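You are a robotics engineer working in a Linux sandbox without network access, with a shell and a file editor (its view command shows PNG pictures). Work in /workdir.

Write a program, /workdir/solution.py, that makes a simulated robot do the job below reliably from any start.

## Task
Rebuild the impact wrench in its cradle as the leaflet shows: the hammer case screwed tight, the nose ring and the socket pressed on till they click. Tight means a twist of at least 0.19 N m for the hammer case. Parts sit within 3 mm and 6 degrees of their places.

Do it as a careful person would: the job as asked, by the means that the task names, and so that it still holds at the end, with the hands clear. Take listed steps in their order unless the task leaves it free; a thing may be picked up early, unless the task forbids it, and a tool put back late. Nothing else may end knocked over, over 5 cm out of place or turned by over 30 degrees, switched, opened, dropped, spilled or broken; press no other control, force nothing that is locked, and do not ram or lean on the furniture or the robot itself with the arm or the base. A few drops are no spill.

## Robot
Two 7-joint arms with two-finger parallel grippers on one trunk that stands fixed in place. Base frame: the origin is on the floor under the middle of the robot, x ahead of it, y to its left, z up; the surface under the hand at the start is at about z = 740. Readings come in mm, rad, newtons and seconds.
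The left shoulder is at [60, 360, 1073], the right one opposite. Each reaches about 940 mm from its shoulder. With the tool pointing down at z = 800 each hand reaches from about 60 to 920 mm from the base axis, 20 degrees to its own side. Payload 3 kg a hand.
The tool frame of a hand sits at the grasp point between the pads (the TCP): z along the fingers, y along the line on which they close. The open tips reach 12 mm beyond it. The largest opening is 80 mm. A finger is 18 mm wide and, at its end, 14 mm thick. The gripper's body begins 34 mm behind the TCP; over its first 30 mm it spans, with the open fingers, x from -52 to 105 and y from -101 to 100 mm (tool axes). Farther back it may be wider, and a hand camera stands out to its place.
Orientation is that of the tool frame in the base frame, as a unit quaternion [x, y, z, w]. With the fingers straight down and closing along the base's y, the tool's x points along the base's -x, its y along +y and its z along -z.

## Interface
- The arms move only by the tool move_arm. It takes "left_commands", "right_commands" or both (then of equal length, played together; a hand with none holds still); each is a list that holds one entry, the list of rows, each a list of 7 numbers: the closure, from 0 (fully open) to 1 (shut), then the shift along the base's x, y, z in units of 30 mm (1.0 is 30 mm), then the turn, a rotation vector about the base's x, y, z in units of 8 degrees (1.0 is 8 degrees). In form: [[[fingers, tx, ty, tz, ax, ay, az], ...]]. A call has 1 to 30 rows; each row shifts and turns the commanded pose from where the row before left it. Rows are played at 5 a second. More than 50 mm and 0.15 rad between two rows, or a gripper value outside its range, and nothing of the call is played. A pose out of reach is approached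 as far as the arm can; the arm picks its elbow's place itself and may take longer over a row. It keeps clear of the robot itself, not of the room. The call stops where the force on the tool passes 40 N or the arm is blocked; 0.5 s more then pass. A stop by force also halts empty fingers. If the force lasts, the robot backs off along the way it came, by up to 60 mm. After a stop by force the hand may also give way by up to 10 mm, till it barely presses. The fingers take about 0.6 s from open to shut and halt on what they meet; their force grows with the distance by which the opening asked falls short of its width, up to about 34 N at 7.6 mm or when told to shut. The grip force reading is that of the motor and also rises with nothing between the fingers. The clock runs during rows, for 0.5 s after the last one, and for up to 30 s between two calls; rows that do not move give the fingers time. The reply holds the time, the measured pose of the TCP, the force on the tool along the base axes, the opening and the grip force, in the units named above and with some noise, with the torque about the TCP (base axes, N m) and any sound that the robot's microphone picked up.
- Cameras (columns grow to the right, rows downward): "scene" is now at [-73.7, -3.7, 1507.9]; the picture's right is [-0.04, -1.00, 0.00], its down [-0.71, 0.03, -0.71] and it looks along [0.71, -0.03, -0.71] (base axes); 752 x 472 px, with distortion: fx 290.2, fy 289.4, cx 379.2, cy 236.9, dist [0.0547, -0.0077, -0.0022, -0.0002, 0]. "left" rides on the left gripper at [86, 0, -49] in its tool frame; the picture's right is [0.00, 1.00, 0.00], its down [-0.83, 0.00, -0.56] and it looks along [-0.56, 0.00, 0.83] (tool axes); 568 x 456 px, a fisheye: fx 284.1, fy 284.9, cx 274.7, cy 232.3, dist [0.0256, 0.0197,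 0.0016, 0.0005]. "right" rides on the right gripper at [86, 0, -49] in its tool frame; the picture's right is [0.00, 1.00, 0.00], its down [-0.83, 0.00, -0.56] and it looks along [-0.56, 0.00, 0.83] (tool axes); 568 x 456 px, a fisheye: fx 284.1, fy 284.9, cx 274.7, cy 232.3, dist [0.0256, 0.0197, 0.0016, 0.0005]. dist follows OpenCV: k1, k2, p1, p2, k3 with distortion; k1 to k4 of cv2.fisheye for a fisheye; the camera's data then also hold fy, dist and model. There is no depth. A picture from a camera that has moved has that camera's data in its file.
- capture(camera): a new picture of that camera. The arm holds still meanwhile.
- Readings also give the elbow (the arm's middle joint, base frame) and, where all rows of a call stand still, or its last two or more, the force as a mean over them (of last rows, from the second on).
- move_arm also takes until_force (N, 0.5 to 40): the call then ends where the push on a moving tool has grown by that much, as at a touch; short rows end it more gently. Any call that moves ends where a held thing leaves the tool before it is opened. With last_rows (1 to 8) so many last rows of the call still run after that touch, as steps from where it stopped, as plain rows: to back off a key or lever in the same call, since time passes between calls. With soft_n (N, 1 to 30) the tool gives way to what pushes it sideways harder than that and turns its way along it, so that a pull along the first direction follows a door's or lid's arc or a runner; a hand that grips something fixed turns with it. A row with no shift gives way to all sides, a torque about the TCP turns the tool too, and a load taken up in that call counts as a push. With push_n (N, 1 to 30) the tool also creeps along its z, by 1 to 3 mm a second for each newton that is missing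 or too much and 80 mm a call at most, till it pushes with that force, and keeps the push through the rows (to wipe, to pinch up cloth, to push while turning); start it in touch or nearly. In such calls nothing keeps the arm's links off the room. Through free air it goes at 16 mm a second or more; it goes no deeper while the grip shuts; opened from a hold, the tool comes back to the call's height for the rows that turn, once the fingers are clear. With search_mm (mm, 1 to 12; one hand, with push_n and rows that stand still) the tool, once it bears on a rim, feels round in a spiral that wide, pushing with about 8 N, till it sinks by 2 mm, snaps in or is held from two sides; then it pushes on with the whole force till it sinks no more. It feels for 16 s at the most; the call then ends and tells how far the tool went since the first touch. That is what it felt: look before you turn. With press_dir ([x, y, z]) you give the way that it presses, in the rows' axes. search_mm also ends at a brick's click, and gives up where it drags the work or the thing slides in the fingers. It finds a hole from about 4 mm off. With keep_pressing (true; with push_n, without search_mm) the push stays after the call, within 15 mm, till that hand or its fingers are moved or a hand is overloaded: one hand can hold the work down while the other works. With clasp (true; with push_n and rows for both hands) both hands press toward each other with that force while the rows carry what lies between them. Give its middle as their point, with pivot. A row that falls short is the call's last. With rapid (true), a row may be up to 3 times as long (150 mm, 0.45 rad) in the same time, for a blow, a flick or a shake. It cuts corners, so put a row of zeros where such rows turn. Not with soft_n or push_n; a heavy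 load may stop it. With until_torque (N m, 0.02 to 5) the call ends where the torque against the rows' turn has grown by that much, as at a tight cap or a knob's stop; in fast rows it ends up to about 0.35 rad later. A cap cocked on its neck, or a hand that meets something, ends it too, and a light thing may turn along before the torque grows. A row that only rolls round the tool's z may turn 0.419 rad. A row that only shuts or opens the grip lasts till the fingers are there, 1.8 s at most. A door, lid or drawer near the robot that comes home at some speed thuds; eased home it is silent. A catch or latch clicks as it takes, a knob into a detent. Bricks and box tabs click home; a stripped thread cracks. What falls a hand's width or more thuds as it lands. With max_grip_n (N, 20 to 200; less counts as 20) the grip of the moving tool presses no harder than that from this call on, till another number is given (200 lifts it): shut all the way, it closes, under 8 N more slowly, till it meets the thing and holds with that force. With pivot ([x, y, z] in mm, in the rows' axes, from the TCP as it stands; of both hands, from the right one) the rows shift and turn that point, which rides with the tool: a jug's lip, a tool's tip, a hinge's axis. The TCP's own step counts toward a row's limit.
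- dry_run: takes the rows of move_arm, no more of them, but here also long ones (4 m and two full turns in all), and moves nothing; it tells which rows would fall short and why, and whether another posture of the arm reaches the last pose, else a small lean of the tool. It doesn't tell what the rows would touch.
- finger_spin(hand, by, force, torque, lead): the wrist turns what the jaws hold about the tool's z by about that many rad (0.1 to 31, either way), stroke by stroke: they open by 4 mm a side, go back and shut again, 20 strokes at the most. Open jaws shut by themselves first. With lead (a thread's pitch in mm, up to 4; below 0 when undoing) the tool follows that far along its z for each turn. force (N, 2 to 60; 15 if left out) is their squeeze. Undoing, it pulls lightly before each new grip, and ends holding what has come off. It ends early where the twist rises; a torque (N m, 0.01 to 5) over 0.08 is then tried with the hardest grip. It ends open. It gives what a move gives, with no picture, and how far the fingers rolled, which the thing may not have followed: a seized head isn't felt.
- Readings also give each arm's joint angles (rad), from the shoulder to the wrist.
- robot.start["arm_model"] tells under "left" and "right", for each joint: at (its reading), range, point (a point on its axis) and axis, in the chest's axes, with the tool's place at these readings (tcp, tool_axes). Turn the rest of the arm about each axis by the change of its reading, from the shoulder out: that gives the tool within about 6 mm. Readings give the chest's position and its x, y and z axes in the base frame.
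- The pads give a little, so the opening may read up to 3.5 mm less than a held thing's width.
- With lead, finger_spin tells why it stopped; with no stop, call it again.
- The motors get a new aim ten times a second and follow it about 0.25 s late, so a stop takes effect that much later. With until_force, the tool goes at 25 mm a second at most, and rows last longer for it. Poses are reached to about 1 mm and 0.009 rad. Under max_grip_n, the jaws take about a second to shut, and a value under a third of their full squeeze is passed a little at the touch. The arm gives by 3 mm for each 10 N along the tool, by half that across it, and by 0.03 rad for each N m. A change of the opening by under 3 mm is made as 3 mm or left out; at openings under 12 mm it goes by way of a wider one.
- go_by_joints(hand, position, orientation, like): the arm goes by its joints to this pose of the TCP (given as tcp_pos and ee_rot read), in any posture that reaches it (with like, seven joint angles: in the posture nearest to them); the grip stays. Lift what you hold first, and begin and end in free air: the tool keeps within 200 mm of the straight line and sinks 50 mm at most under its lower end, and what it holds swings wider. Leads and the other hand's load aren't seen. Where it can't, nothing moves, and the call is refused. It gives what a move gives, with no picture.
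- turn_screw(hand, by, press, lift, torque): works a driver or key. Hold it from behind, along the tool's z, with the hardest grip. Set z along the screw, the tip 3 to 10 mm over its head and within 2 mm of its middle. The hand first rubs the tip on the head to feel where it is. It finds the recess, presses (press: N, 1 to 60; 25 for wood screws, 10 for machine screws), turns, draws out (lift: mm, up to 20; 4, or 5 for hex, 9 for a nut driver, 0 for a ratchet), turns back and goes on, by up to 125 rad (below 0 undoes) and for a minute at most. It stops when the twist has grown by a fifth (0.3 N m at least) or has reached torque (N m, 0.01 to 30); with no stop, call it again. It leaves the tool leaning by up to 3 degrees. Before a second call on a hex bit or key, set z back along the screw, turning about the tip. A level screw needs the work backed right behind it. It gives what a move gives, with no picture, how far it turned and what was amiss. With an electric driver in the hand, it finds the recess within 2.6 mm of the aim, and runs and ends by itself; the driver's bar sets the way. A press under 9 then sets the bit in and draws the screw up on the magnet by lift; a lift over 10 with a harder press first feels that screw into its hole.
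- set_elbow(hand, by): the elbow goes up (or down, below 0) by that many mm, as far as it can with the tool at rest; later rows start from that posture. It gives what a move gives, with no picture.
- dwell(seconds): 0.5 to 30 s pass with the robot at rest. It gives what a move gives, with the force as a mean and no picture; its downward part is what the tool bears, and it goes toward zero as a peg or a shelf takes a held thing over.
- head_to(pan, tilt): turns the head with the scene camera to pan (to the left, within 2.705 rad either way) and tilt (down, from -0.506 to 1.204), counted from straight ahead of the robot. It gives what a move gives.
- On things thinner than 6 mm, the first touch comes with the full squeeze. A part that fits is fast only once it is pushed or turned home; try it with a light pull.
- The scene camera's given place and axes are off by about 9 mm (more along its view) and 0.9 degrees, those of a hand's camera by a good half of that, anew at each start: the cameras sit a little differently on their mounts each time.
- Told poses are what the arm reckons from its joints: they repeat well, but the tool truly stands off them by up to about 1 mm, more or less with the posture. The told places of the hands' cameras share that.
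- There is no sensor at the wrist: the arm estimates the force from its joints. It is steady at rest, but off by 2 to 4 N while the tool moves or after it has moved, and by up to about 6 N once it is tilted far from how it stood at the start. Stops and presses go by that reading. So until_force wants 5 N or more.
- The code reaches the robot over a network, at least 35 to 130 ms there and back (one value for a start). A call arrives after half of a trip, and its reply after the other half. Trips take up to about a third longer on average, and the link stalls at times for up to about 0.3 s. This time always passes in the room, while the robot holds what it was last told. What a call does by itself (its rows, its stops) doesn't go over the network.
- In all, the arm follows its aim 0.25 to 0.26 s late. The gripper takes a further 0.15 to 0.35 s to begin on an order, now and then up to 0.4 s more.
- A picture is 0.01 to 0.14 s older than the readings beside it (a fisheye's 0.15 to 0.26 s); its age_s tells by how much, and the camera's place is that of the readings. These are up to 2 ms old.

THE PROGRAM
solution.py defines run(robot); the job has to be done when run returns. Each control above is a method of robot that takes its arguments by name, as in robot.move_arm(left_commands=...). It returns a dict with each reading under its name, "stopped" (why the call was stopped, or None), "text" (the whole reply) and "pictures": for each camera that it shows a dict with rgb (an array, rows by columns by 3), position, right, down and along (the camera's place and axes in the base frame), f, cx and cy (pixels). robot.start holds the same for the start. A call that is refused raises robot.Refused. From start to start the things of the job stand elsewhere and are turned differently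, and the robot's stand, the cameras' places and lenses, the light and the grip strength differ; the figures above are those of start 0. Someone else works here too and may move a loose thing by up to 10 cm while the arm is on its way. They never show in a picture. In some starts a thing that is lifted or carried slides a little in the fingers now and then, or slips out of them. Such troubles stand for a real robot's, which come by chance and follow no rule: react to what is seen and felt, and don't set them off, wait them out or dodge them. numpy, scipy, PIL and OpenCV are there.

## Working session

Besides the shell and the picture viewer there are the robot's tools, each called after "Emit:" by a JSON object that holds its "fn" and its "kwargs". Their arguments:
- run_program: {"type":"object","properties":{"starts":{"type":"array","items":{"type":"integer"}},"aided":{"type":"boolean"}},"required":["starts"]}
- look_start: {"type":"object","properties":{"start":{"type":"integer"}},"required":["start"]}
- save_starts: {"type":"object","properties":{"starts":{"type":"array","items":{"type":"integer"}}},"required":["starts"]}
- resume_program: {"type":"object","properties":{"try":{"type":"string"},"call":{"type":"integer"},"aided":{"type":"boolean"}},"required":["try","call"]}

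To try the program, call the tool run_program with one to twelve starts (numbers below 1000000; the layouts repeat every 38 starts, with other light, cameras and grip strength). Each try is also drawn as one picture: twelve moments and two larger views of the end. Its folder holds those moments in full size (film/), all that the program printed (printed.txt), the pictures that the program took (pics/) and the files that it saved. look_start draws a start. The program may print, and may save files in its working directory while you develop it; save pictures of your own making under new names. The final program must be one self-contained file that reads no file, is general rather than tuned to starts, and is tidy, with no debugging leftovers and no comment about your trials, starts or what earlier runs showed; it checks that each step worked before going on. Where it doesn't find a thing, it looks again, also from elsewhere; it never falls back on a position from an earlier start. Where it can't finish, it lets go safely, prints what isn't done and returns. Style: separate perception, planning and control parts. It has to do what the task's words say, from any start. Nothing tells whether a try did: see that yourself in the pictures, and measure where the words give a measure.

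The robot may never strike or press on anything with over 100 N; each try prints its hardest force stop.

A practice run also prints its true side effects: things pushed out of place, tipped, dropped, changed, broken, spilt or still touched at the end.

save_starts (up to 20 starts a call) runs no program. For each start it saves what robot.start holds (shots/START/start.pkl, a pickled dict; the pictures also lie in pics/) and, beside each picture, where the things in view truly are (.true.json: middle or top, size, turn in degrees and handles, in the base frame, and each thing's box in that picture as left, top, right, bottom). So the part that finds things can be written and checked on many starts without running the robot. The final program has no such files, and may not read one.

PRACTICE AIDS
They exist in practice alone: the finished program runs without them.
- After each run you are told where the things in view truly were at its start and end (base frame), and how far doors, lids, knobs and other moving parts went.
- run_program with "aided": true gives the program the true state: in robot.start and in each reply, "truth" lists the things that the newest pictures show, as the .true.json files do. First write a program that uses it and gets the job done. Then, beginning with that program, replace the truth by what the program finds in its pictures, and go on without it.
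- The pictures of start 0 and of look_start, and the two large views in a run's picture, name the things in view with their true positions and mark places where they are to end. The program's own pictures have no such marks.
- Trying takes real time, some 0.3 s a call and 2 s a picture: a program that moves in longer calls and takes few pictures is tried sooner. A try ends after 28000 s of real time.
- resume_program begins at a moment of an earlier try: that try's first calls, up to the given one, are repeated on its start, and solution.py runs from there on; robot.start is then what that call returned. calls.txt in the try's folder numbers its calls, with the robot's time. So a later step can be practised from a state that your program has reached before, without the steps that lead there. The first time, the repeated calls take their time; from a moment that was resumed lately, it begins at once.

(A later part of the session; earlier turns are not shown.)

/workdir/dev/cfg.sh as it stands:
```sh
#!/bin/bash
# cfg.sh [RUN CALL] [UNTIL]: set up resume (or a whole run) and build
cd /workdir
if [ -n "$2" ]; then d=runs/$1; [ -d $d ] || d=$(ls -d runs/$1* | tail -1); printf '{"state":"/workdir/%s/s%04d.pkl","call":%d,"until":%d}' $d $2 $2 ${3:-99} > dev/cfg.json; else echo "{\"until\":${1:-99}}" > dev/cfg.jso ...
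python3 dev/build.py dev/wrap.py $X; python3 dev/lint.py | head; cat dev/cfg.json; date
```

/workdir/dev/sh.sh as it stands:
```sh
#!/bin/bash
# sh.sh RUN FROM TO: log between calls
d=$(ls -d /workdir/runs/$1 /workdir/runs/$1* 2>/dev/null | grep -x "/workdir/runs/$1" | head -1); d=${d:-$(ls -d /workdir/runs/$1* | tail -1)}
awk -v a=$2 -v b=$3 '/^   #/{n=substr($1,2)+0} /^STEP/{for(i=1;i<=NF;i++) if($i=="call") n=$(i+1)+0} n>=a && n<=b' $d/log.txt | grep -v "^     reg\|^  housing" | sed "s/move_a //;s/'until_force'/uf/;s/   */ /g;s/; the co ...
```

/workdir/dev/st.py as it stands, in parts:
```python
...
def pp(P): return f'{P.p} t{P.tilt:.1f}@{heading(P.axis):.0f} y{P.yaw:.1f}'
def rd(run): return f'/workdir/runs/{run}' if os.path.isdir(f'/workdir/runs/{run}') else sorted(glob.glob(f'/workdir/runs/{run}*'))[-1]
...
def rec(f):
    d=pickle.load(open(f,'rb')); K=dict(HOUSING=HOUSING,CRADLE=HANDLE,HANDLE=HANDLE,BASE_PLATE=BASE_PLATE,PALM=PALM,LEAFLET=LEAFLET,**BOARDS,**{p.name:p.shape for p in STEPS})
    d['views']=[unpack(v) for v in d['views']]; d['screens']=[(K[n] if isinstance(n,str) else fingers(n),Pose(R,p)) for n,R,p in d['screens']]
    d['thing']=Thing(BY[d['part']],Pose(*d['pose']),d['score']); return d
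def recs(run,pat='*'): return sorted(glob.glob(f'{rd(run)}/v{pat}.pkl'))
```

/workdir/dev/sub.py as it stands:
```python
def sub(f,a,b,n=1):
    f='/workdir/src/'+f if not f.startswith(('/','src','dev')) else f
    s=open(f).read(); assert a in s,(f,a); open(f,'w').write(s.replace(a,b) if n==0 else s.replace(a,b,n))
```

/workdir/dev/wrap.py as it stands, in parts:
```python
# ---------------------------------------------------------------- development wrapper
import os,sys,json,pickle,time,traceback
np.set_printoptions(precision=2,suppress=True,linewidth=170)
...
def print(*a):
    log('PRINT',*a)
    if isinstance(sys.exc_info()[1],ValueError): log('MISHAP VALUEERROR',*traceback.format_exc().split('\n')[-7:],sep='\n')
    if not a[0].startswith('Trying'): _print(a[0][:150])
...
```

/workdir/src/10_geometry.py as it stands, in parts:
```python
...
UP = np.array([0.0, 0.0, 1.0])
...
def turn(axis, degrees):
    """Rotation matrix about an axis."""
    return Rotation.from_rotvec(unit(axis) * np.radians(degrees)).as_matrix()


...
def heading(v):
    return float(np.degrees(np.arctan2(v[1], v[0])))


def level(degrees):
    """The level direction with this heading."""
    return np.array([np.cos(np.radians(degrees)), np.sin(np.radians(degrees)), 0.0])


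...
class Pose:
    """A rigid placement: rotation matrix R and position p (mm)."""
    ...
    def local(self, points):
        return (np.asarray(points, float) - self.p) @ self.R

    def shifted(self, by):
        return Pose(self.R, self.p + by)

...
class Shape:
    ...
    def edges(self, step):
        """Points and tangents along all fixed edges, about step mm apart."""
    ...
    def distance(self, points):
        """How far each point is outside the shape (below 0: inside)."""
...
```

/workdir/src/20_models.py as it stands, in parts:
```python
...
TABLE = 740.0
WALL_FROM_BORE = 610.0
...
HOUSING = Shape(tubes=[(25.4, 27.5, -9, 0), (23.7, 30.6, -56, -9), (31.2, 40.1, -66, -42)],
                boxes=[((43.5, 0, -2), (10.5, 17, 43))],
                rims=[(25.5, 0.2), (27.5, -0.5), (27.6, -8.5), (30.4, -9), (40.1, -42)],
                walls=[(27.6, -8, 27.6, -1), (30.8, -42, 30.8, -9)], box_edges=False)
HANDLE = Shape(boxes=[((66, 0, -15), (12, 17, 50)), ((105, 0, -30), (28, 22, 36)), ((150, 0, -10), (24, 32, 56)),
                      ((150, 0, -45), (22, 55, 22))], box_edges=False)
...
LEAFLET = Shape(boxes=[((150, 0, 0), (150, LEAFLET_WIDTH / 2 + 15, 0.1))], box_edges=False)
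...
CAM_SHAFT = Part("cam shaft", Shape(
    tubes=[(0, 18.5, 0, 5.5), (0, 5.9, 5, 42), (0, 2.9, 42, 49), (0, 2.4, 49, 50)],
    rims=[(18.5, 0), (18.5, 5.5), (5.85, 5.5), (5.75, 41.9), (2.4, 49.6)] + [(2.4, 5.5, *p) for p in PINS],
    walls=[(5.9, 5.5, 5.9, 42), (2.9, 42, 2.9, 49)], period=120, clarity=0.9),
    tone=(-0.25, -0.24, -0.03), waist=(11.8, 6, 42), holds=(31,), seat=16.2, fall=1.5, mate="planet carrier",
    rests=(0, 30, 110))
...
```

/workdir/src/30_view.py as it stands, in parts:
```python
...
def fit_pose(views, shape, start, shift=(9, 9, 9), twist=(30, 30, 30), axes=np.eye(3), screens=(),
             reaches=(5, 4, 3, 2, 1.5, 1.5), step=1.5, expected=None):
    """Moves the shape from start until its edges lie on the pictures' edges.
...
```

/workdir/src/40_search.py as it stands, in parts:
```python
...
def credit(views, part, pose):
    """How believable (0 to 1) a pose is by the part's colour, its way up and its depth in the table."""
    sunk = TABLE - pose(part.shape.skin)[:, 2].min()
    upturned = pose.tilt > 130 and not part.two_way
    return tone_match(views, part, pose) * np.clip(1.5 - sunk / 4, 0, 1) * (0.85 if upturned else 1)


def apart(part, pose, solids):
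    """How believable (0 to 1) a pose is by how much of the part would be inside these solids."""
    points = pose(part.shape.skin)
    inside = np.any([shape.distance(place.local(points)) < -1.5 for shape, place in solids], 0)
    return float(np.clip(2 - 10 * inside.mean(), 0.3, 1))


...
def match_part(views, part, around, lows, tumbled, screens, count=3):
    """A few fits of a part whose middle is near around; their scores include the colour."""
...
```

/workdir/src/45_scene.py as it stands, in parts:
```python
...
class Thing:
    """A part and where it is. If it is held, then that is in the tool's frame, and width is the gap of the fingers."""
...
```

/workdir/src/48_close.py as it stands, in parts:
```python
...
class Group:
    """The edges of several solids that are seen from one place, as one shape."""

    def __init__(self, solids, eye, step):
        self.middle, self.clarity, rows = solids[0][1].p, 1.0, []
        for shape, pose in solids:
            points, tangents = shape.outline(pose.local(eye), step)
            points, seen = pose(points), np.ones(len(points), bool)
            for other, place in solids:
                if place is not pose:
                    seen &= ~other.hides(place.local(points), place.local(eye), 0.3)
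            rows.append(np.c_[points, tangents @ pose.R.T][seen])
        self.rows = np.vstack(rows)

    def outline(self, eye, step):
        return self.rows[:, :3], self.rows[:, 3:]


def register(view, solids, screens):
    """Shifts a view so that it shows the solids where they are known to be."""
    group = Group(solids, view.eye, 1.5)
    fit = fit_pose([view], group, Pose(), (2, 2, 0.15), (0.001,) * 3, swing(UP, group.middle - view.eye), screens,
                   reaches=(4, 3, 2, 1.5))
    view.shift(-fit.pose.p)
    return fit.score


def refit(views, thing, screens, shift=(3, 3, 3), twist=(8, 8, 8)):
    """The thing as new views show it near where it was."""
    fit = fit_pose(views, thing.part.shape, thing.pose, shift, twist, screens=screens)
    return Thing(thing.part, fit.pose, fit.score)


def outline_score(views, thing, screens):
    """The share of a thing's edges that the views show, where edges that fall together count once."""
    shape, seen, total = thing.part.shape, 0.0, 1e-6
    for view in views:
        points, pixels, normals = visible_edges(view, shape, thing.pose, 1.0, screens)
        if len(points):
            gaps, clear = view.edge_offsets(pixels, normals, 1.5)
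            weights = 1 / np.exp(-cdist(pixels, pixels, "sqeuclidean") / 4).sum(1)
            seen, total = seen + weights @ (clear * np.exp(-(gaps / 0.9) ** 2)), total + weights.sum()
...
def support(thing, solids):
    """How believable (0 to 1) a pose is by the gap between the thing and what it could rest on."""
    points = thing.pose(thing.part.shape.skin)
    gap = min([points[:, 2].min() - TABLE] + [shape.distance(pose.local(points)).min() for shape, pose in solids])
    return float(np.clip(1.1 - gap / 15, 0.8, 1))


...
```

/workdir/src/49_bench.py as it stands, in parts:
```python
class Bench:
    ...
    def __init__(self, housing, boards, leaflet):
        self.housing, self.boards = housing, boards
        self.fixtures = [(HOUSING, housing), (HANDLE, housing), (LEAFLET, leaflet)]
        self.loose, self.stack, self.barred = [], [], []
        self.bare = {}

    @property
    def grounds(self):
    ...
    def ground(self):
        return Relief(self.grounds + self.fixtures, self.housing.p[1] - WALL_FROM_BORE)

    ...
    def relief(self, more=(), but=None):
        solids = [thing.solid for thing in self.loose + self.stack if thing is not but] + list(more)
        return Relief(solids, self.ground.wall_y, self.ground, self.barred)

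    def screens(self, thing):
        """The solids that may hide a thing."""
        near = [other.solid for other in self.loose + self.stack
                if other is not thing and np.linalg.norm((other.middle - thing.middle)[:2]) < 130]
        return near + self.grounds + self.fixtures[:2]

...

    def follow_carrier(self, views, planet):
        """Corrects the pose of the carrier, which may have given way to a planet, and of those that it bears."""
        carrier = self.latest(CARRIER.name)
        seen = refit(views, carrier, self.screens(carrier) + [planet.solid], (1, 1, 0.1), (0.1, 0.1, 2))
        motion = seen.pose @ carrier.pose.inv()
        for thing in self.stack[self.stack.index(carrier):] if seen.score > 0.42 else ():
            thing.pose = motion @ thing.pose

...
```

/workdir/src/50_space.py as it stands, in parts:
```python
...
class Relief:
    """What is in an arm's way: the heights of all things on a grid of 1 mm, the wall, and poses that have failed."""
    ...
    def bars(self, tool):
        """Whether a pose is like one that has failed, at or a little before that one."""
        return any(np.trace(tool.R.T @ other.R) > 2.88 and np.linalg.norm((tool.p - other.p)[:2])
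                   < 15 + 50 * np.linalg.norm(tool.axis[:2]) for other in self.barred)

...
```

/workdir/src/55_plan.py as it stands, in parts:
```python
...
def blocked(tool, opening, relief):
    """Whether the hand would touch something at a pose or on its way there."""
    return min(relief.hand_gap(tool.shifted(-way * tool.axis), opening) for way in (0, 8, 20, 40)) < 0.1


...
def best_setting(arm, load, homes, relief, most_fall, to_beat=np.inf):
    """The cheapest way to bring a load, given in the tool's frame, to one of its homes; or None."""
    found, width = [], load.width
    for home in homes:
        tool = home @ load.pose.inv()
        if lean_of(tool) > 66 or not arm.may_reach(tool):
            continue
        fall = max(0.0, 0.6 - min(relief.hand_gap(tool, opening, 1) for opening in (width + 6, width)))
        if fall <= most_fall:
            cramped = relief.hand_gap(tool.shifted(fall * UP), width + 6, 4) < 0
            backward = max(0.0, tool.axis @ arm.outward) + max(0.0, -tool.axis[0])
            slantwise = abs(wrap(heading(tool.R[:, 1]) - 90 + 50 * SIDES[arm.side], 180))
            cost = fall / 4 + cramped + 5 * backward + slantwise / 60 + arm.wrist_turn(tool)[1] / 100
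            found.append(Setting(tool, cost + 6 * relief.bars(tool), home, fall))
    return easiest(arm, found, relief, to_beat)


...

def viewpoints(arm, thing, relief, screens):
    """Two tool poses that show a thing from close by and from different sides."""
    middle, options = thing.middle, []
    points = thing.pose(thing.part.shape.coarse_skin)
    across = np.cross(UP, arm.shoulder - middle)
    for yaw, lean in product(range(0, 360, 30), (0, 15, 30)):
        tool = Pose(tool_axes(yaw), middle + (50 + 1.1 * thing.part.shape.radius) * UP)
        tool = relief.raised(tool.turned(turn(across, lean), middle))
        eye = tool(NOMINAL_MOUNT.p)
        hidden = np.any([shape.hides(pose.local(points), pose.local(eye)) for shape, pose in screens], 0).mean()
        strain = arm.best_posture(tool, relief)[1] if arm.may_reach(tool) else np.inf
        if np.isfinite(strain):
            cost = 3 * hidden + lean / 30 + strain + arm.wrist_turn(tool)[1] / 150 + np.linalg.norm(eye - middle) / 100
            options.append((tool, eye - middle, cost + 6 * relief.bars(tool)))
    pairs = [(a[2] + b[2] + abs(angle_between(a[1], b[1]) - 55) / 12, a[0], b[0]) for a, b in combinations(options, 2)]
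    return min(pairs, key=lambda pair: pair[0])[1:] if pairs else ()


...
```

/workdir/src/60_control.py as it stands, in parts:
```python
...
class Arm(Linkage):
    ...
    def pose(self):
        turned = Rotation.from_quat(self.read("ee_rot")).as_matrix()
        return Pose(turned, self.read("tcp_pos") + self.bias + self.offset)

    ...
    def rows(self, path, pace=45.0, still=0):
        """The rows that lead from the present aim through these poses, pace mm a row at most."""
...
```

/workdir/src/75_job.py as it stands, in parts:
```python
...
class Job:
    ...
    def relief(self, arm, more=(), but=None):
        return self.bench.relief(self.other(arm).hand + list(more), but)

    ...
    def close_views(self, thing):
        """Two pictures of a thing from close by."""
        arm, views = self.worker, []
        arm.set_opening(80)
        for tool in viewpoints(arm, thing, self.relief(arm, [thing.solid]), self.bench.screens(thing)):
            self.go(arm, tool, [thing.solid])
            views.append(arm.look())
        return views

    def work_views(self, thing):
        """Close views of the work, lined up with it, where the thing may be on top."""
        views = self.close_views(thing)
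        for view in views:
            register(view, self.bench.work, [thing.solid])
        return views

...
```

View /workdir/pics/a.png

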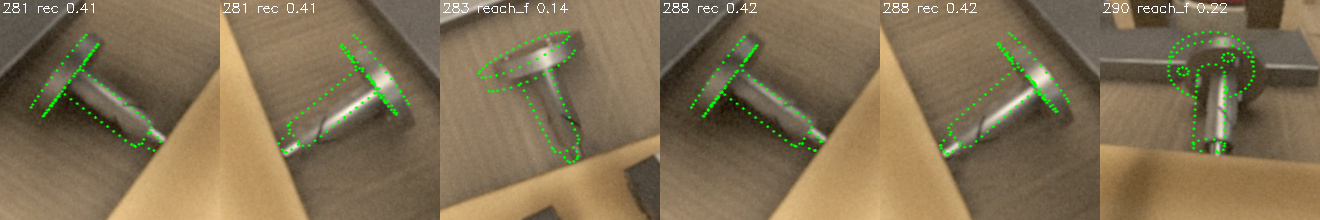

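```bash
cd /workdir/dev; cat > t64.py <<'E'
from st import *
def show(f,start=None):
    r=rec(f); views,screens,part=r['views'],r['screens'],r['thing'].part; thing=start or r['thing']
    lows = thing.pose(part.shape.skin)[:, 2].min() + np.arange(-7,7, 1.5)
    print(f[-14:],'lows',lows[[0,-1]],[v.eye for v in views])
    fits = sorted(match_part(views, part, thing.middle, lows, True, screens, 20), key=lambda fit: -fit.score)
    for s in [thing]+fits[:8]:
        g=refit(views,Thing(part,s.pose),screens)
        print(f'  {s.score:.2f}',pp(s.pose),'->',pp(g.pose),f'low {g.pose(part.shape.skin)[:,2].min():.1f} s{g.score:.2f} out{outline_score(views,g,screens):.2f} cr{credit(views,part,g.pose):.2f} sup{support(g,screens):.2f} ap{apart(part,g.pose,screens):.2f}')
R='042_start63'
for f in recs(R,'0[23]*_rec')[-0:]:
    r=rec(f); print(f[-14:],pp(r['thing'].pose),round(r['score'],2))
R0=turn(UP,92)@turn((0,1,0),110)
st=Thing(CAM_SHAFT,Pose(R0,np.array([664,78,750])-R0@CAM_SHAFT.shape.middle))
show(rd(R)+'/v0281_rec.pkl',st)
print([ (pp(P)) for s,P in rec(rd(R)+'/v0281_rec.pkl')['screens']])
E
python3 t64.py; grep -n "def apart" -B1 -A10 ../src/40_search.py;  grep -n "def credit" -A10 ../src/40_search.py; grep -n "def match_part" -A28 ../src/40_search.py; ../dev/sh.sh 042_start63 431 470 170 | grep -v "^ #\|None" | head -30
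```

```text
/v0213_rec.pkl [662.56  43.34 773.6 ] t124.9@90 y-169.0 0.41
/v0219_rec.pkl [663.58  45.37 772.64] t129.7@90 y108.1 0.33
/v0223_rec.pkl [664.32 -49.55 835.09] t18.4@-159 y-117.4 0.32
/v0252_rec.pkl [ 578.96 -304.43  760.71] t99.1@180 y-76.6 0.3
/v0281_rec.pkl [668.87  55.74 764.66] t115.4@94 y119.4 0.41
/v0288_rec.pkl [668.47  55.22 763.91] t115.6@94 y118.4 0.42
/v0294_rec.pkl [669.86  56.11 765.53] t115.1@94 y-164.4 0.4
/v0327_rec.pkl [666.8   56.34 766.38] t115.5@94 y135.7 0.41
/v0333_rec.pkl [671.2   55.91 764.62] t115.1@94 y-164.9 0.41
/v0339_rec.pkl [668.72  55.43 764.47] t115.5@94 y116.6 0.42
/v0345_rec.pkl [666.67  56.49 766.86] t115.7@94 y115.9 0.41
/v0351_rec.pkl [666.85  56.66 766.98] t115.9@94 y115.8 0.41
/v0381_rec.pkl [668.99  55.49 764.3 ] t115.0@94 y117.7 0.4
/v0387_rec.pkl [668.63  55.37 764.05] t115.0@95 y117.3 0.42
/v0393_rec.pkl [668.69  55.28 763.99] t115.3@95 y118.7 0.4
/v0399_rec.pkl [666.96  56.93 767.58] t115.3@94 y117.1 0.41
/v0281_rec.pkl lows [731.64 745.14] [array([739.26, 124.99, 881.93]), array([587.1 , 118.09, 878.53])]
  1.00 [664.82  54.52 758.55] t110.0@92 y92.0 -> [664.71  53.55 757.79] t110.0@92 y91.0 low 737.9 s0.33 out0.34 cr0.96 sup1.00 ap1.00
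  0.45 [668.13  44.52 774.74] t124.9@90 y170.9 -> [667.97  44.19 774.39] t125.1@90 y171.6 low 743.6 s0.45 out0.39 cr1.00 sup0.86 ap1.00
  0.40 [674.79  44.44 774.56] t124.7@89 y170.5 -> [674.84  44.23 774.41] t125.0@90 y170.4 low 743.8 s0.41 out0.36 cr1.00 sup0.85 ap1.00
  0.39 [670.23  56.89 766.86] t115.4@94 y95.1 -> [669.8   56.54 766.14] t115.7@94 y95.2 low 742.3 s0.42 out0.37 cr1.00 sup1.00 ap1.00
  0.38 [662.81  54.22 761.99] t114.7@90 y111.5 -> [662.87  54.07 762.22] t115.3@90 y112.6 low 738.7 s0.38 out0.36 cr1.00 sup1.00 ap1.00
  0.37 [663.1   43.27 771.65] t122.1@91 y112.8 -> [663.01  43.07 772.59] t124.7@91 y112.0 low 742.3 s0.43 out0.40 cr1.00 sup0.95 ap1.00
  0.37 [666.45  57.06 766.59] t113.5@92 y132.7 -> [667.19  56.91 767.3 ] t115.2@94 y135.6 low 743.8 s0.42 out0.40 cr1.00 sup1.00 ap1.00
  0.36 [669.32  54.89 760.94] t111.9@92 y113.2 -> [670.26  54.98 763.01] t115.2@94 y116.3 low 739.6 s0.37 out0.36 cr1.00 sup1.00 ap1.00
  0.35 [657.29  44.85 774.43] t123.5@91 y153.4 -> [657.52  45.01 775.28] t124.5@92 y154.2 low 745.1 s0.36 out0.34 cr1.00 sup0.80 ap1.00
['[664.36 -49.86 771.97] t0.1@63 y14.9', '[664.4  -49.26 766.99] t0.2@57 y14.9', '[663.79 -48.95 805.11] t0.5@148 y89.9', '[665.69 -49.   817.14] t0.2@119 y-120.3', '[678.71 -48.56 821.52] t0.0@31 y50.5', '[659.43 -38.92 821.56] t0.0@-7 y0.6', '[666.3  -48.38 816.53] t0.1@-9 y44.9', '[716.4  204.85 739.81] t0.0@124 y-2.9', '[ 699.71 -314.77  739.81] t0.0@9 y0.1', '[664.65 -49.74 815.09] t0.0@0 y-0.1', '[664.65 -49.74 815.09] t0.0@0 y-0.1', '[664.65 -49.74 815.09] t0.0@0 y-0.1']
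149-
150:def apart(part, pose, solids):
151-    """How believable (0 to 1) a pose is by how much of the part would be inside these solids."""
152-    points = pose(part.shape.skin)
153-    inside = np.any([shape.distance(place.local(points)) < -1.5 for shape, place in solids], 0)
154-    return float(np.clip(2 - 10 * inside.mean(), 0.3, 1))
155-
156-
157-def best_views(views, point, size, count=5):
158-    """The nearest views that show all within size (mm) of the point."""
159-    around = point + size * np.array([[0, 0, 0], [1, 0, 0], [-1, 0, 0], [0, 1, 0], [0, -1, 0]])
160-    showing = [view for view in views if view.shows(around).all() and np.linalg.norm(view.eye - point) < 450]
143:def credit(views, part, pose):
144-    """How believable (0 to 1) a pose is by the part's colour, its way up and its depth in the table."""
145-    sunk = TABLE - pose(part.shape.skin)[:, 2].min()
146-    upturned = pose.tilt > 130 and not part.two_way
147-    return tone_match(views, part, pose) * np.clip(1.5 - sunk / 4, 0, 1) * (0.85 if upturned else 1)
148-
149-
150-def apart(part, pose, solids):
151-    """How believable (0 to 1) a pose is by how much of the part would be inside these solids."""
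152-    points = pose(part.shape.skin)
153-    inside = np.any([shape.distance(place.local(points)) < -1.5 for shape, place in solids], 0)
164:def match_part(views, part, around, lows, tumbled, screens, count=3):
165-    """A few fits of a part whose middle is near around; their scores include the colour."""
166-    fits, reach = [], 12 if part.shape.radius < 40 else 21
167-    for rough in resting_poses(views, part.shape, attitudes(part, tumbled), around, lows, reach, count):
168-        if rough.score * tone_match(views, part, rough.pose) > 0.2:
169-            fit = fit_pose(views, part.shape, rough.pose, (3, 3, 3), (8, 8, 8), screens=screens,
170-                           reaches=(4, 3, 2, 1.5, 1.5), step=2.0)
171-            fits.append(Fit(fit.pose, fit.score * credit(views, part, fit.pose)))
172-    return fits
STEP 8 cam shaft call 431 t=1465s cpu=371
 rec cam sha [667.42 44.23 774.11] t129.6@93 y-167.1 s0.30
 plan cost 10.6 grasp [666.5 64.85 761.94] lean 20 yaw 93 home [672.51 419.23 759.9 ] t110.0@-126 y-26.1 fall 0.0
 plan cost 10.1 grasp [666.5 64.85 761.94] lean 20 yaw 93 home [577.02 62.55 759.9 ] t110.0@150 y-109.9 fall 0.0
 plan cost 10.4 grasp [666.5 64.85 761.94] lean 20 yaw 93 home [571.47 7.87 759.9 ] t110.0@-166 y-66.2 fall 0.0
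 plan cost 14.5 grasp [535.41 -0.99 756.01] lean 50 yaw -166 home [665.65 -48.94 831.29] t0.0@0 y-0.3 fall 0.0
 reach_f cam sha [667.62 44.5 774.11] t129.6@93 y-167.1 s0.14
 MISHAP the cam shaft has moved
PRINT Trying again: the cam shaft has moved.
STEP 8 cam shaft call 438 t=1492s cpu=376
 rec cam sha [666.48 44.64 773.67] t130.6@90 y-171.9 s0.27
 plan cost 11.0 grasp [666.57 72.05 757.58] lean 5 yaw -90 home [674.93 383.32 759.91] t110.0@134 y-128.0 fall 0.8
 plan cost 10.9 grasp [666.57 72.05 757.58] lean 5 yaw -90 home [560.77 51.13 759.91] t110.0@100 y-161.8 fall 0.8
 plan cost 11.2 grasp [666.57 72.05 757.58] lean 5 yaw -90 home [559.97 -18.32 759.91] t110.0@119 y-143.1 fall 0.8
 plan cost 8.6 grasp [666.57 72.05 757.58] lean 5 yaw -90 home [669.23 384.49 774.25] t130.6@124 y-138.0 fall 0.0
 plan cost 8.6 grasp [666.57 72.05 757.58] lean 5 yaw -90 home [568.88 59.74 774.25] t130.6@130 y-131.8 fall 0.0
 plan cost 8.7 grasp [666.57 72.05 757.58] lean 5 yaw -90 home [559.22 -13.52 774.25] t130.6@124 y-138.1 fall 0.0
 reach_f cam sha [667.34 45.54 773.68] t130.6@90 y-171.8 s0.33
 MISHAP the fingers met something on their way to the cam shaft
PRINT Trying again: the fingers met something on their way to the cam shaft.
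STEP 8 cam shaft call 446 t=1511s cpu=382
 rec cam sha [662.72 54.04 759.69] t109.1@91 y111.8 s0.37
 plan cost 15.3 grasp [662.31 78.7 755.38] lean 15 yaw -89 home [651.69 410.64 749.25] t30.0@-56 y-35.0 fall 0.0
 plan cost 1.1 grasp [650.31 412.7 771. ] lean 0 yaw -86 home [665.65 -48.94 831.29] t0.0@0 y-0.3 fall 0.0
 reach_f cam sha [663.15 54.82 759.69] t109.1@91 y111.8 s0.48
STEP 8 cam shaft call 459 t=1541s cpu=387
 rec cam sha [648.95 415.11 740.72] t0.0@-125 y99.8 s0.62
 plan cost 1.0 grasp [648.95 415.11 771.72] lean 0 yaw -65 home [665.65 -48.94 831.29] t0.0@0 y119.7 fall 0.0
 reach_f cam sha [648.83 415.19 740.72] t0.0@73 y99.8 s0.68
 held cam sha [666. -48.92 850.21] t0.7@-54 y120.6 s0.51
```

```bash
cd /workdir; sed -n '/^def fit_pose/,/^def /p' src/40_search.py src/30_view.py | head -70; cat runs/04[02]_*/log.txt runs/039_*/log.txt 2>/dev/null | grep -c "reg \["; for r in runs/042_* runs/039_*; do [ $r = runs/042_start63 ] || grep "reg \[" $r/log.txt; done | sed 's/.* s//' | sort -n | awk '{a[NR]=$1} END{print a[1],a[int(NR*.002)],a[int(NR*.01)],a[int(NR*.05)],a[int(NR*.5)]}'; cat dev/t36.py; sed -n 41,135p dev/wrap.py
```

```text
def fit_pose(views, shape, start, shift=(9, 9, 9), twist=(30, 30, 30), axes=np.eye(3), screens=(),
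             reaches=(5, 4, 3, 2, 1.5, 1.5), step=1.5, expected=None):
    """Moves the shape from start until its edges lie on the pictures' edges.

    shift (mm) and twist (degrees) tell how far, along axes, it may be from the expected pose.
    """
    expected = expected or start
    middle = shape.middle
    frame = np.kron(np.eye(2), axes.T)
    prior = frame.T @ np.diag(1 / np.r_[shift, np.radians(twist)] ** 2) @ frame
    pose, score = start, 0.0
    for reach in reaches:
        about, rows, gaps, clear = pose(middle), [], [], []
        for view in views:
            points, pixels, normals = visible_edges(view, shape, pose, step, screens)
            if len(points):
                gap, strength = view.edge_offsets(pixels, normals, reach)
                rates = pixel_rates(view, points, pixels, normals)
                rows.append(np.c_[rates, np.cross(points - about, rates)])
                gaps.append(gap)
                clear.append(strength)
        if not rows:
            return Fit(pose, 0.0)
        rows, gaps, clear = np.vstack(rows), np.concatenate(gaps), np.concatenate(clear)
        off = np.r_[about - expected(middle), Rotation.from_matrix(pose.R @ expected.R.T).as_rotvec()]
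        move = np.zeros(6)
        for width in (0.6 * reach, 0.4 * reach, 0.3 * reach):
            weight = clear / (1 + ((gaps - rows @ move) / width) ** 2) ** 2
            weighted = rows.T * weight
            move = np.linalg.solve(weighted @ rows + prior, weighted @ gaps - prior @ off)
        pose = pose.turned(Rotation.from_rotvec(move[3:]).as_matrix(), about).shifted(move[:3])
        score = float(np.mean(clear * np.exp(-((gaps - rows @ move) / 0.9) ** 2)))
    return Fit(pose, score / shape.clarity)
1874
0.27 0.29 0.35 0.41 0.51
# re-run recognise on stored records: t36.py RUN...
from st import *
out=[]
for run in sys.argv[1:]:
  for f in recs(run,'*_rec'):
    d=rec(f); prior=Thing(d['thing'].part,Pose(*d['prior'])); onwork=prior.middle[2]>785 and abs(prior.middle[0]-665)<14 and prior.pose.tilt<.01
    t=time.time(); r=recognise(d['views'],prior,*((0,30) if onwork else (-7,7)),d['screens']); o=d['thing']
    e=np.linalg.norm(r.middle-o.middle); out.append((o.part.name,o.score,r.score,e))
    if e>1 or r.score<.42: print(run[4:],f[-12:-8],o.part.name,'W'*int(onwork),f'{o.middle.round()} t{o.pose.tilt:.0f} s{o.score:.2f} -> {r.middle.round()} t{r.pose.tilt:.0f} s{r.score:.2f}',flush=True)
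for n in BY:
    a=np.array([o[1:3] for o in out if o[0]==n and o[3]<1 and o[1]>.36])
    if len(a): print(f'{n[:6]} {a[:,0].mean():.2f}>{a[:,1].mean():.2f}',end='; ')
print()
def record(tag,views,t,screens,**more):
    n=JOB.robot.n; log(f'  {tag} {t.part.name[:7]} {pp(t.pose)} s{t.score:.2f}')
    pickle.dump(dict(views=[pack(v) for v in views],part=t.part.name,pose=(t.pose.R,t.pose.p),screens=names(screens),score=t.score,**more),open(f'v{n:04d}_{tag}.pkl','wb'))
    for v in views:
        im=tile(v,t.middle,t.part.shape.radius*1.15+8,[visible_edges(v,t.part.shape,t.pose,3.,screens)[0]],n=220)
        cv2.putText(im,f'{n} {tag} {t.score:.2f}',(2,12),0,.45,(255,255,255),1); cv2.imwrite(f't{n:04d}_{tag}_{views.index(v)}.png',im)
def hook(name,after):
    f=globals()[name]
    def g(*a,**k):
        t=time.time(); r=f(*a,**k); g.time+=time.time()-t; after(r,*a,**k); return r
    g.time=0; globals()[name]=g
def caller(): return sys._getframe(3).f_code.co_name
hook('recognise',lambda r,v,t,a,b,sc:record('rec',v,r,sc,prior=(t.pose.R,t.pose.p)))
hook('refit',lambda r,v,t,sc,*a,**k:caller() in('recognise','fit_seated','review','<genexpr>','square_turn') or record(caller()[:7],v,r,sc,prior=(t.pose.R,t.pose.p)))
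hook('fit_seated',lambda r,v,part,home,sc:(record('seated',v,r,sc,prior=(home.R,home.p)),log('     off',r.pose.p-home.p)))
def _held(r,v,part,held,sc):
    record('held',v,r,sc,held=(held.R,held.p)); e=v[0].tool@held
    log('     slid',(r.middle-e(part.shape.middle))@v[0].tool.R,np.degrees(Rotation.from_matrix(r.pose.R@e.R.T).as_rotvec())@v[0].tool.R)
hook('fit_held',_held)
_reg=register
def register(v,*a):
    e=v.eye; s=_reg(v,*a); log(f'     reg {v.eye-e} s{s:.2f}'); return s
hook('best_shove',lambda r,*a:log('  shove',r and (r.tool.p,r.opening,r.shift)))
hook('best_plan',lambda r,arm,*a:log('  plan',r and f'cost {r.cost:.1f} grasp {r.grasp.tool.p} lean {lean_of(r.grasp.tool):.0f} yaw {arm.wrist_turn(r.grasp.tool)[0]:.0f} home {pp(r.setting.home)} fall {r.setting.fall:.1f}'))
hook('find_parts',lambda r,*a,**k:[log('  found',t.part.name,t.middle.round(),f't{t.pose.tilt:.0f} s{t.score:.2f}') for t in r])
hook('square_turn',lambda r,v,p:(record('square',v[:1],p,[]),log('  square',np.array(r))))
hook('fit_square',lambda r,v,a,sc:record('drive',v,r,sc,prior=(a.pose.R,a.pose.p)))
hook('groove_strength',lambda r,*a:log(f'  groove {r:.3f}'))
hook('plan_route',lambda r,a,g,f,rel:r is None and log('  NO ROUTE',a.posture,pp(a.aim),pp(f),a.best_posture(f,rel)) or r and r.stops and log('  swing',a.posture,'>',r.stops[-1][1]))
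hook('find_board',lambda r,*a:log('  board',pp(r.pose),f's{r.score:.2f}'))
hook('reading_errors',lambda r,*a:log('  readings',*r))
hook('find_housing',lambda r,*a:log('  housing',pp(r.pose),r.score))
_M=Mishap.__init__
def _init(s,*a): Exception.__init__(s,*a); log('  MISHAP',*a)
Mishap.__init__=_init
def save(job):
    b=job.bench; P=lambda p:(p.R,p.p); T=lambda L:[(t.part.name,t.pose.R,t.pose.p,t.score) for t in L]
    pickle.dump(dict(housing=P(b.housing),boards=[P(p) for _,p in b.grounds[:2]],leaflet=P(b.fixtures[2][1]),loose=T(b.loose),stack=T(b.stack),
        bare={k:(c.points[0,0],m) for k,(c,m) in b.bare.items()},
        arms={k:dict(mount=P(a.mount),aim=P(a.aim),offset=a.offset,bias=a.bias,told_shift=a.told_shift,asked_opening=a.asked_opening,table_tone=a.table_tone) for k,a in job.arms.items()},
        worker=job.worker.side,searches=job.searches,attempts=job.attempts,doubt=job.work_in_doubt,barred=[P(p) for p in b.barred],
        readings={k:v for k,v in job.arms['left'].readings.items() if k.startswith(('left','right'))}),open(f's{job.robot.n:04d}.pkl','wb'))
def restore(job,f):
    d=pickle.load(open(f,'rb')); T=lambda L:[Thing(BY[n],Pose(R,p),s) for n,R,p,s in L]
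    b=job.bench=Bench(Pose(*d['housing']),{h:Pose(*p) for h,p in zip(SIDES,d['boards'])},Pose(*d['leaflet'])); b.loose=T(d['loose']); b.stack=T(d['stack'])
    for k,(c0,m) in d['bare'].items():
        c=Chart.__new__(Chart); c.points=c0+2.*np.dstack([*np.indices(m.shape),0*m]); c.count=m; b.bare[k]=c,m
    job.arms['left'].readings.update(d['readings'])
    for k,a in job.arms.items():
        a.__dict__.update(d['arms'][k]); a.mount=Pose(*a.mount); a.aim=Pose(*a.aim)
        if 'closure' in d['arms'][k]: a.asked_opening=80*(1-a.closure)
    job.worker=job.arms[d.get('worker','left')]; job.searches=d.get('searches',0); job.attempts=d.get('attempts',0); job.work_in_doubt=d.get('doubt',False); b.barred+=[Pose(*p) for p in d.get('barred',[])]
    return b
class Halt(BaseException): pass
_adv=Job.advance
def advance(job):
    if not job.worker.load: save(job)
    log(f'STEP {len(job.bench.stack)} {job.bench.next_part.name} call {job.robot.n} t={time.time()-T0:.0f}s cpu={time.process_time():.0f}'+' DOUBT'*bool(job.work_in_doubt))
    if len(job.bench.stack)>=CFG.get('until',99): raise Halt
    return _adv(job)
Job.advance=advance
_mb=map_bench
def map_bench(arms,views,red):
    b=_mb(arms,views,red); pickle.dump({k:[pack(v) for v in V] for k,V in views.items()},open('views.pkl','wb')); return b
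_rv=Bench.review
def review(b,side,views):
    pickle.dump({side:[pack(v) for v in views]},open(f'views{JOB.robot.n:04d}.pkl','wb')); log('  SEARCH',side,[p.name for p in b.missing]); return _rv(b,side,views)
Bench.review=review
_Job=Job.__init__
def _j(job,robot):
    global JOB; JOB=job; _Job(job,robot)
Job.__init__=_j
if 'state' in CFG: survey=lambda *a:restore(JOB,CFG['state'])
_run=run; _print=builtins.print
def print(*a):
    log('PRINT',*a)
    if isinstance(sys.exc_info()[1],ValueError): log('MISHAP VALUEERROR',*traceback.format_exc().split('\n')[-7:],sep='\n')
    if not a[0].startswith('Trying'): _print(a[0][:150])
def run(robot):
    p=Proxy(robot)
    try: _run(p)
    except Halt: pass
    except Exception: log(*traceback.format_exc().split('\n')[-7:],sep='\n'); print(traceback.format_exc()[-120:])
    log(f'END call {p.n} t={time.time()-T0:.0f}s cpu={time.process_time():.0f}')
    if JOB.bench: log('stack',*[f'\n {t.part.name} {t.middle} t{t.pose.tilt:.1f}' for t in JOB.bench.stack])
```

```bash
cd /workdir; cp -r src src_bak9; cd dev; cat > e70.py <<'E'
from sub import sub
sub('48_close.py','''    """The edges of several solids that are seen from one place, as one shape."""

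    def __init__(self, solids, eye, step):
        self.middle, self.clarity, rows = solids[0][1].p, 1.0, []
        for shape, pose in solids:
            points, tangents = shape.outline(pose.local(eye), step)
''','''    """The edges of several solids that some views can show, as one shape."""

    def __init__(self, solids, views):
        self.middle, self.clarity = solids[0][1].p, 1.0
        self.eyes = np.array([view.eye for view in views])
        self.edges = [np.vstack(list(self._open_edges(solids, eye))) for eye in self.eyes]

    @staticmethod
    def _open_edges(solids, eye):
        for shape, pose in solids:
            points, tangents = shape.outline(pose.local(eye), 1.5)
''')
sub('48_close.py','''            rows.append(np.c_[points, tangents @ pose.R.T][seen])
        self.rows = np.vstack(rows)

    def outline(self, eye, step):
        return self.rows[:, :3], self.rows[:, 3:]
''','''            yield np.c_[points, tangents @ pose.R.T][seen]

    def outline(self, eye, step):
        return np.hsplit(self.edges[np.linalg.norm(self.eyes - eye, axis=1).argmin()], 2)
''')
sub('48_close.py','''    group = Group(solids, view.eye, 1.5)
''','''    group = Group(solids, [view])
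''')
sub('48_close.py','''    return fit.score


def refit(''','''    return fit.score


def slide_of(views, solids, screens):
    """How far some solids have slid on the table; not at all, unless the views plainly show them elsewhere."""
    def attempt(x, y):
        return fit_pose(views, group, Pose().shifted((x, y, 0)), (4, 4, 0.1), (0.001,) * 3, screens=screens)

    group = Group(solids, views)
    if views and attempt(0, 0).score < 0.26:
        best = max((attempt(x, y) for x, y in product(range(-36, 37, 4), repeat=2)), key=lambda fit: fit.score)
        if best.score > 0.36:
            return best.pose.p * (1, 1, 0)
    return np.zeros(3)


def refit(''')
sub('48_close.py','''    """How believable (0 to 1) a pose is by the gap between the thing and what it could rest on."""
    points = thing.pose(thing.part.shape.skin)
    gap = min([points[:, 2].min() - TABLE] + [shape.distance(pose.local(points)).min() for shape, pose in solids])
    return float(np.clip(1.1 - gap / 15, 0.8, 1))
''','''    """How believable (0 to 1) a pose is by the gaps between the thing's two halves and what they could rest on."""
    points = thing.pose(thing.part.shape.skin)
    gaps = np.min([points[:, 2] - TABLE] + [shape.distance(pose.local(points)) for shape, pose in solids], 0)
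    along = (points - thing.middle) @ level(heading(thing.pose.axis))
    return float(np.clip(1.1 - max(gaps[along > -3].min(), gaps[along < 3].min()) / 15, 0.8, 1))
''')
sub('49_bench.py','''        self.housing, self.boards = housing, boards
        self.fixtures = [(HOUSING, housing), (HANDLE, housing), (LEAFLET, leaflet)]
        self.loose, self.stack, self.barred = [], [], []
        self.bare = {}

''','''        self.housing, self.boards, self.leaflet = housing, boards, leaflet
        self.wall_y = housing.p[1] - WALL_FROM_BORE
        self.loose, self.stack, self.barred = [], [], []
        self.bare = {}

    @property
    def fixtures(self):
        return [(HOUSING, self.housing), (HANDLE, self.housing), (LEAFLET, self.leaflet)]

''')
sub('49_bench.py','''self.fixtures, self.housing.p[1] - WALL_FROM_BORE)''','''self.fixtures, self.wall_y)''')
sub('49_bench.py','''Relief(solids, self.ground.wall_y, self.ground''','''Relief(solids, self.wall_y, self.ground''')
sub('49_bench.py','''    def follow_carrier(''','''    def follow_work(self, views, screens):
        """Corrects the place of the wrench if its cradle has been pushed."""
        slide = slide_of(views, self.work, screens)
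        if slide.any():
            self.housing = self.housing.shifted(slide)
            for thing in self.stack:
                thing.pose = thing.pose.shifted(slide)
            vars(self).pop("ground", None)

    def follow_carrier(''')
sub('75_job.py','''        views = self.close_views(thing)
        for view in views:
''','''        views = self.close_views(thing)
        self.bench.follow_work(views, [thing.solid])
        for view in views:
''')
sub('75_job.py','''        for tool in viewpoints(arm, thing, self.relief(arm, [thing.solid]), self.bench.screens(thing)):
''','''        for tool in viewpoints(arm, thing, self.relief(arm, [thing.solid]), self.bench.screens(thing), self.attempts):
''')
sub('55_plan.py','''def viewpoints(arm, thing, relief, screens):
    """Two tool poses that show a thing from close by and from different sides."""
''','''def viewpoints(arm, thing, relief, screens, attempt=0):
    """Two tool poses that show a thing from close by and from different sides; others at late attempts."""
''')
sub('55_plan.py','''            options.append((tool, eye - middle, cost + 6 * relief.bars(tool)))
''','''            change = (attempt > 2) * np.cos(np.radians(yaw + 130 * attempt))
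            options.append((tool, eye - middle, cost + change + 6 * relief.bars(tool)))
''')
sub('55_plan.py','''        if fall <= most_fall:
''','''        if fall <= most_fall and not blocked(tool.shifted(fall * UP - 8 * tool.axis), width + 6, relief):
''')
sub('55_plan.py','''for way in (0, 8, 20, 40)) < 0.1''','''for way in (0, 8, 20, 42)) < 0.1''')
E
python3 e70.py; grep -n "WALL_FROM_BORE\|wall_y" ../src/*.py; sed -i 's/^hook(.best_shove/hook("slide_of",lambda r,*a:r.any() and log("  MISHAP? work slid",r))\n&/; s/cpu={time.process_time():.0f}'"'"'+/cpu={time.process_time():.0f} rss={resource.getrusage(0).ru_maxrss>>10}'"'"'+/; s/^import os,sys,json,pickle,time,traceback/&,resource/' wrap.py; cd ..; dev/cfg.sh | grep -v attr; cd dev; python3 t64.py | grep -v "^/v0... *_rec.pkl \[" | tail -11 | cut -c1-200
```

```text
../src/20_models.py:7:WALL_FROM_BORE = 610.0
../src/49_bench.py:6:        self.wall_y = housing.p[1] - WALL_FROM_BORE
../src/49_bench.py:21:        return Relief(self.grounds + self.fixtures, self.wall_y)
../src/49_bench.py:30:        return Relief(solids, self.wall_y, self.ground, self.barred)
../src/50_space.py:28:    def __init__(self, solids, wall_y, base=None, barred=()):
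../src/50_space.py:29:        self.wall_y, self.barred = wall_y, barred
../src/50_space.py:128:        to_wall = np.minimum(links[..., 1].min(1), p[:, 1] + (R[:, 1] @ PALM.coarse_skin.T).min(1)) - relief.wall_y
../src/55_plan.py:289:    to_wall = chart.points[..., 1] - relief.wall_y
{"until":99}
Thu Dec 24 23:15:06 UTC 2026
/v0281_rec.pkl lows [731.64 745.14] [array([739.26, 124.99, 881.93]), array([587.1 , 118.09, 878.53])]
  1.00 [664.82  54.52 758.55] t110.0@92 y92.0 -> [664.71  53.55 757.79] t110.0@92 y91.0 low 737.9 s0.33 out0.34 cr0.96 sup1.00 ap1.00
  0.45 [668.13  44.52 774.74] t124.9@90 y170.9 -> [667.97  44.19 774.39] t125.1@90 y171.6 low 743.6 s0.45 out0.39 cr1.00 sup0.80 ap1.00
  0.40 [674.79  44.44 774.56] t124.7@89 y170.5 -> [674.84  44.23 774.41] t125.0@90 y170.4 low 743.8 s0.41 out0.36 cr1.00 sup0.80 ap1.00
  0.39 [670.23  56.89 766.86] t115.4@94 y95.1 -> [669.8   56.54 766.14] t115.7@94 y95.2 low 742.3 s0.42 out0.37 cr1.00 sup0.80 ap1.00
  0.38 [662.81  54.22 761.99] t114.7@90 y111.5 -> [662.87  54.07 762.22] t115.3@90 y112.6 low 738.7 s0.38 out0.36 cr1.00 sup0.89 ap1.00
  0.37 [663.1   43.27 771.65] t122.1@91 y112.8 -> [663.01  43.07 772.59] t124.7@91 y112.0 low 742.3 s0.43 out0.40 cr1.00 sup0.80 ap1.00
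  0.37 [666.45  57.06 766.59] t113.5@92 y132.7 -> [667.19  56.91 767.3 ] t115.2@94 y135.6 low 743.8 s0.42 out0.40 cr1.00 sup0.80 ap1.00
  0.36 [669.32  54.89 760.94] t111.9@92 y113.2 -> [670.26  54.98 763.01] t115.2@94 y116.3 low 739.6 s0.37 out0.36 cr1.00 sup0.84 ap1.00
  0.35 [657.29  44.85 774.43] t123.5@91 y153.4 -> [657.52  45.01 775.28] t124.5@92 y154.2 low 745.1 s0.36 out0.34 cr1.00 sup0.80 ap1.00
['[664.36 -49.86 771.97] t0.1@63 y14.9', '[664.4  -49.26 766.99] t0.2@57 y14.9', '[663.79 -48.95 805.11] t0.5@148 y89.9', '[665.69 -49.   817.14] t0.2@119 y-120.3', '[678.71 -48.56 821.52] t0.0@31 y50
```

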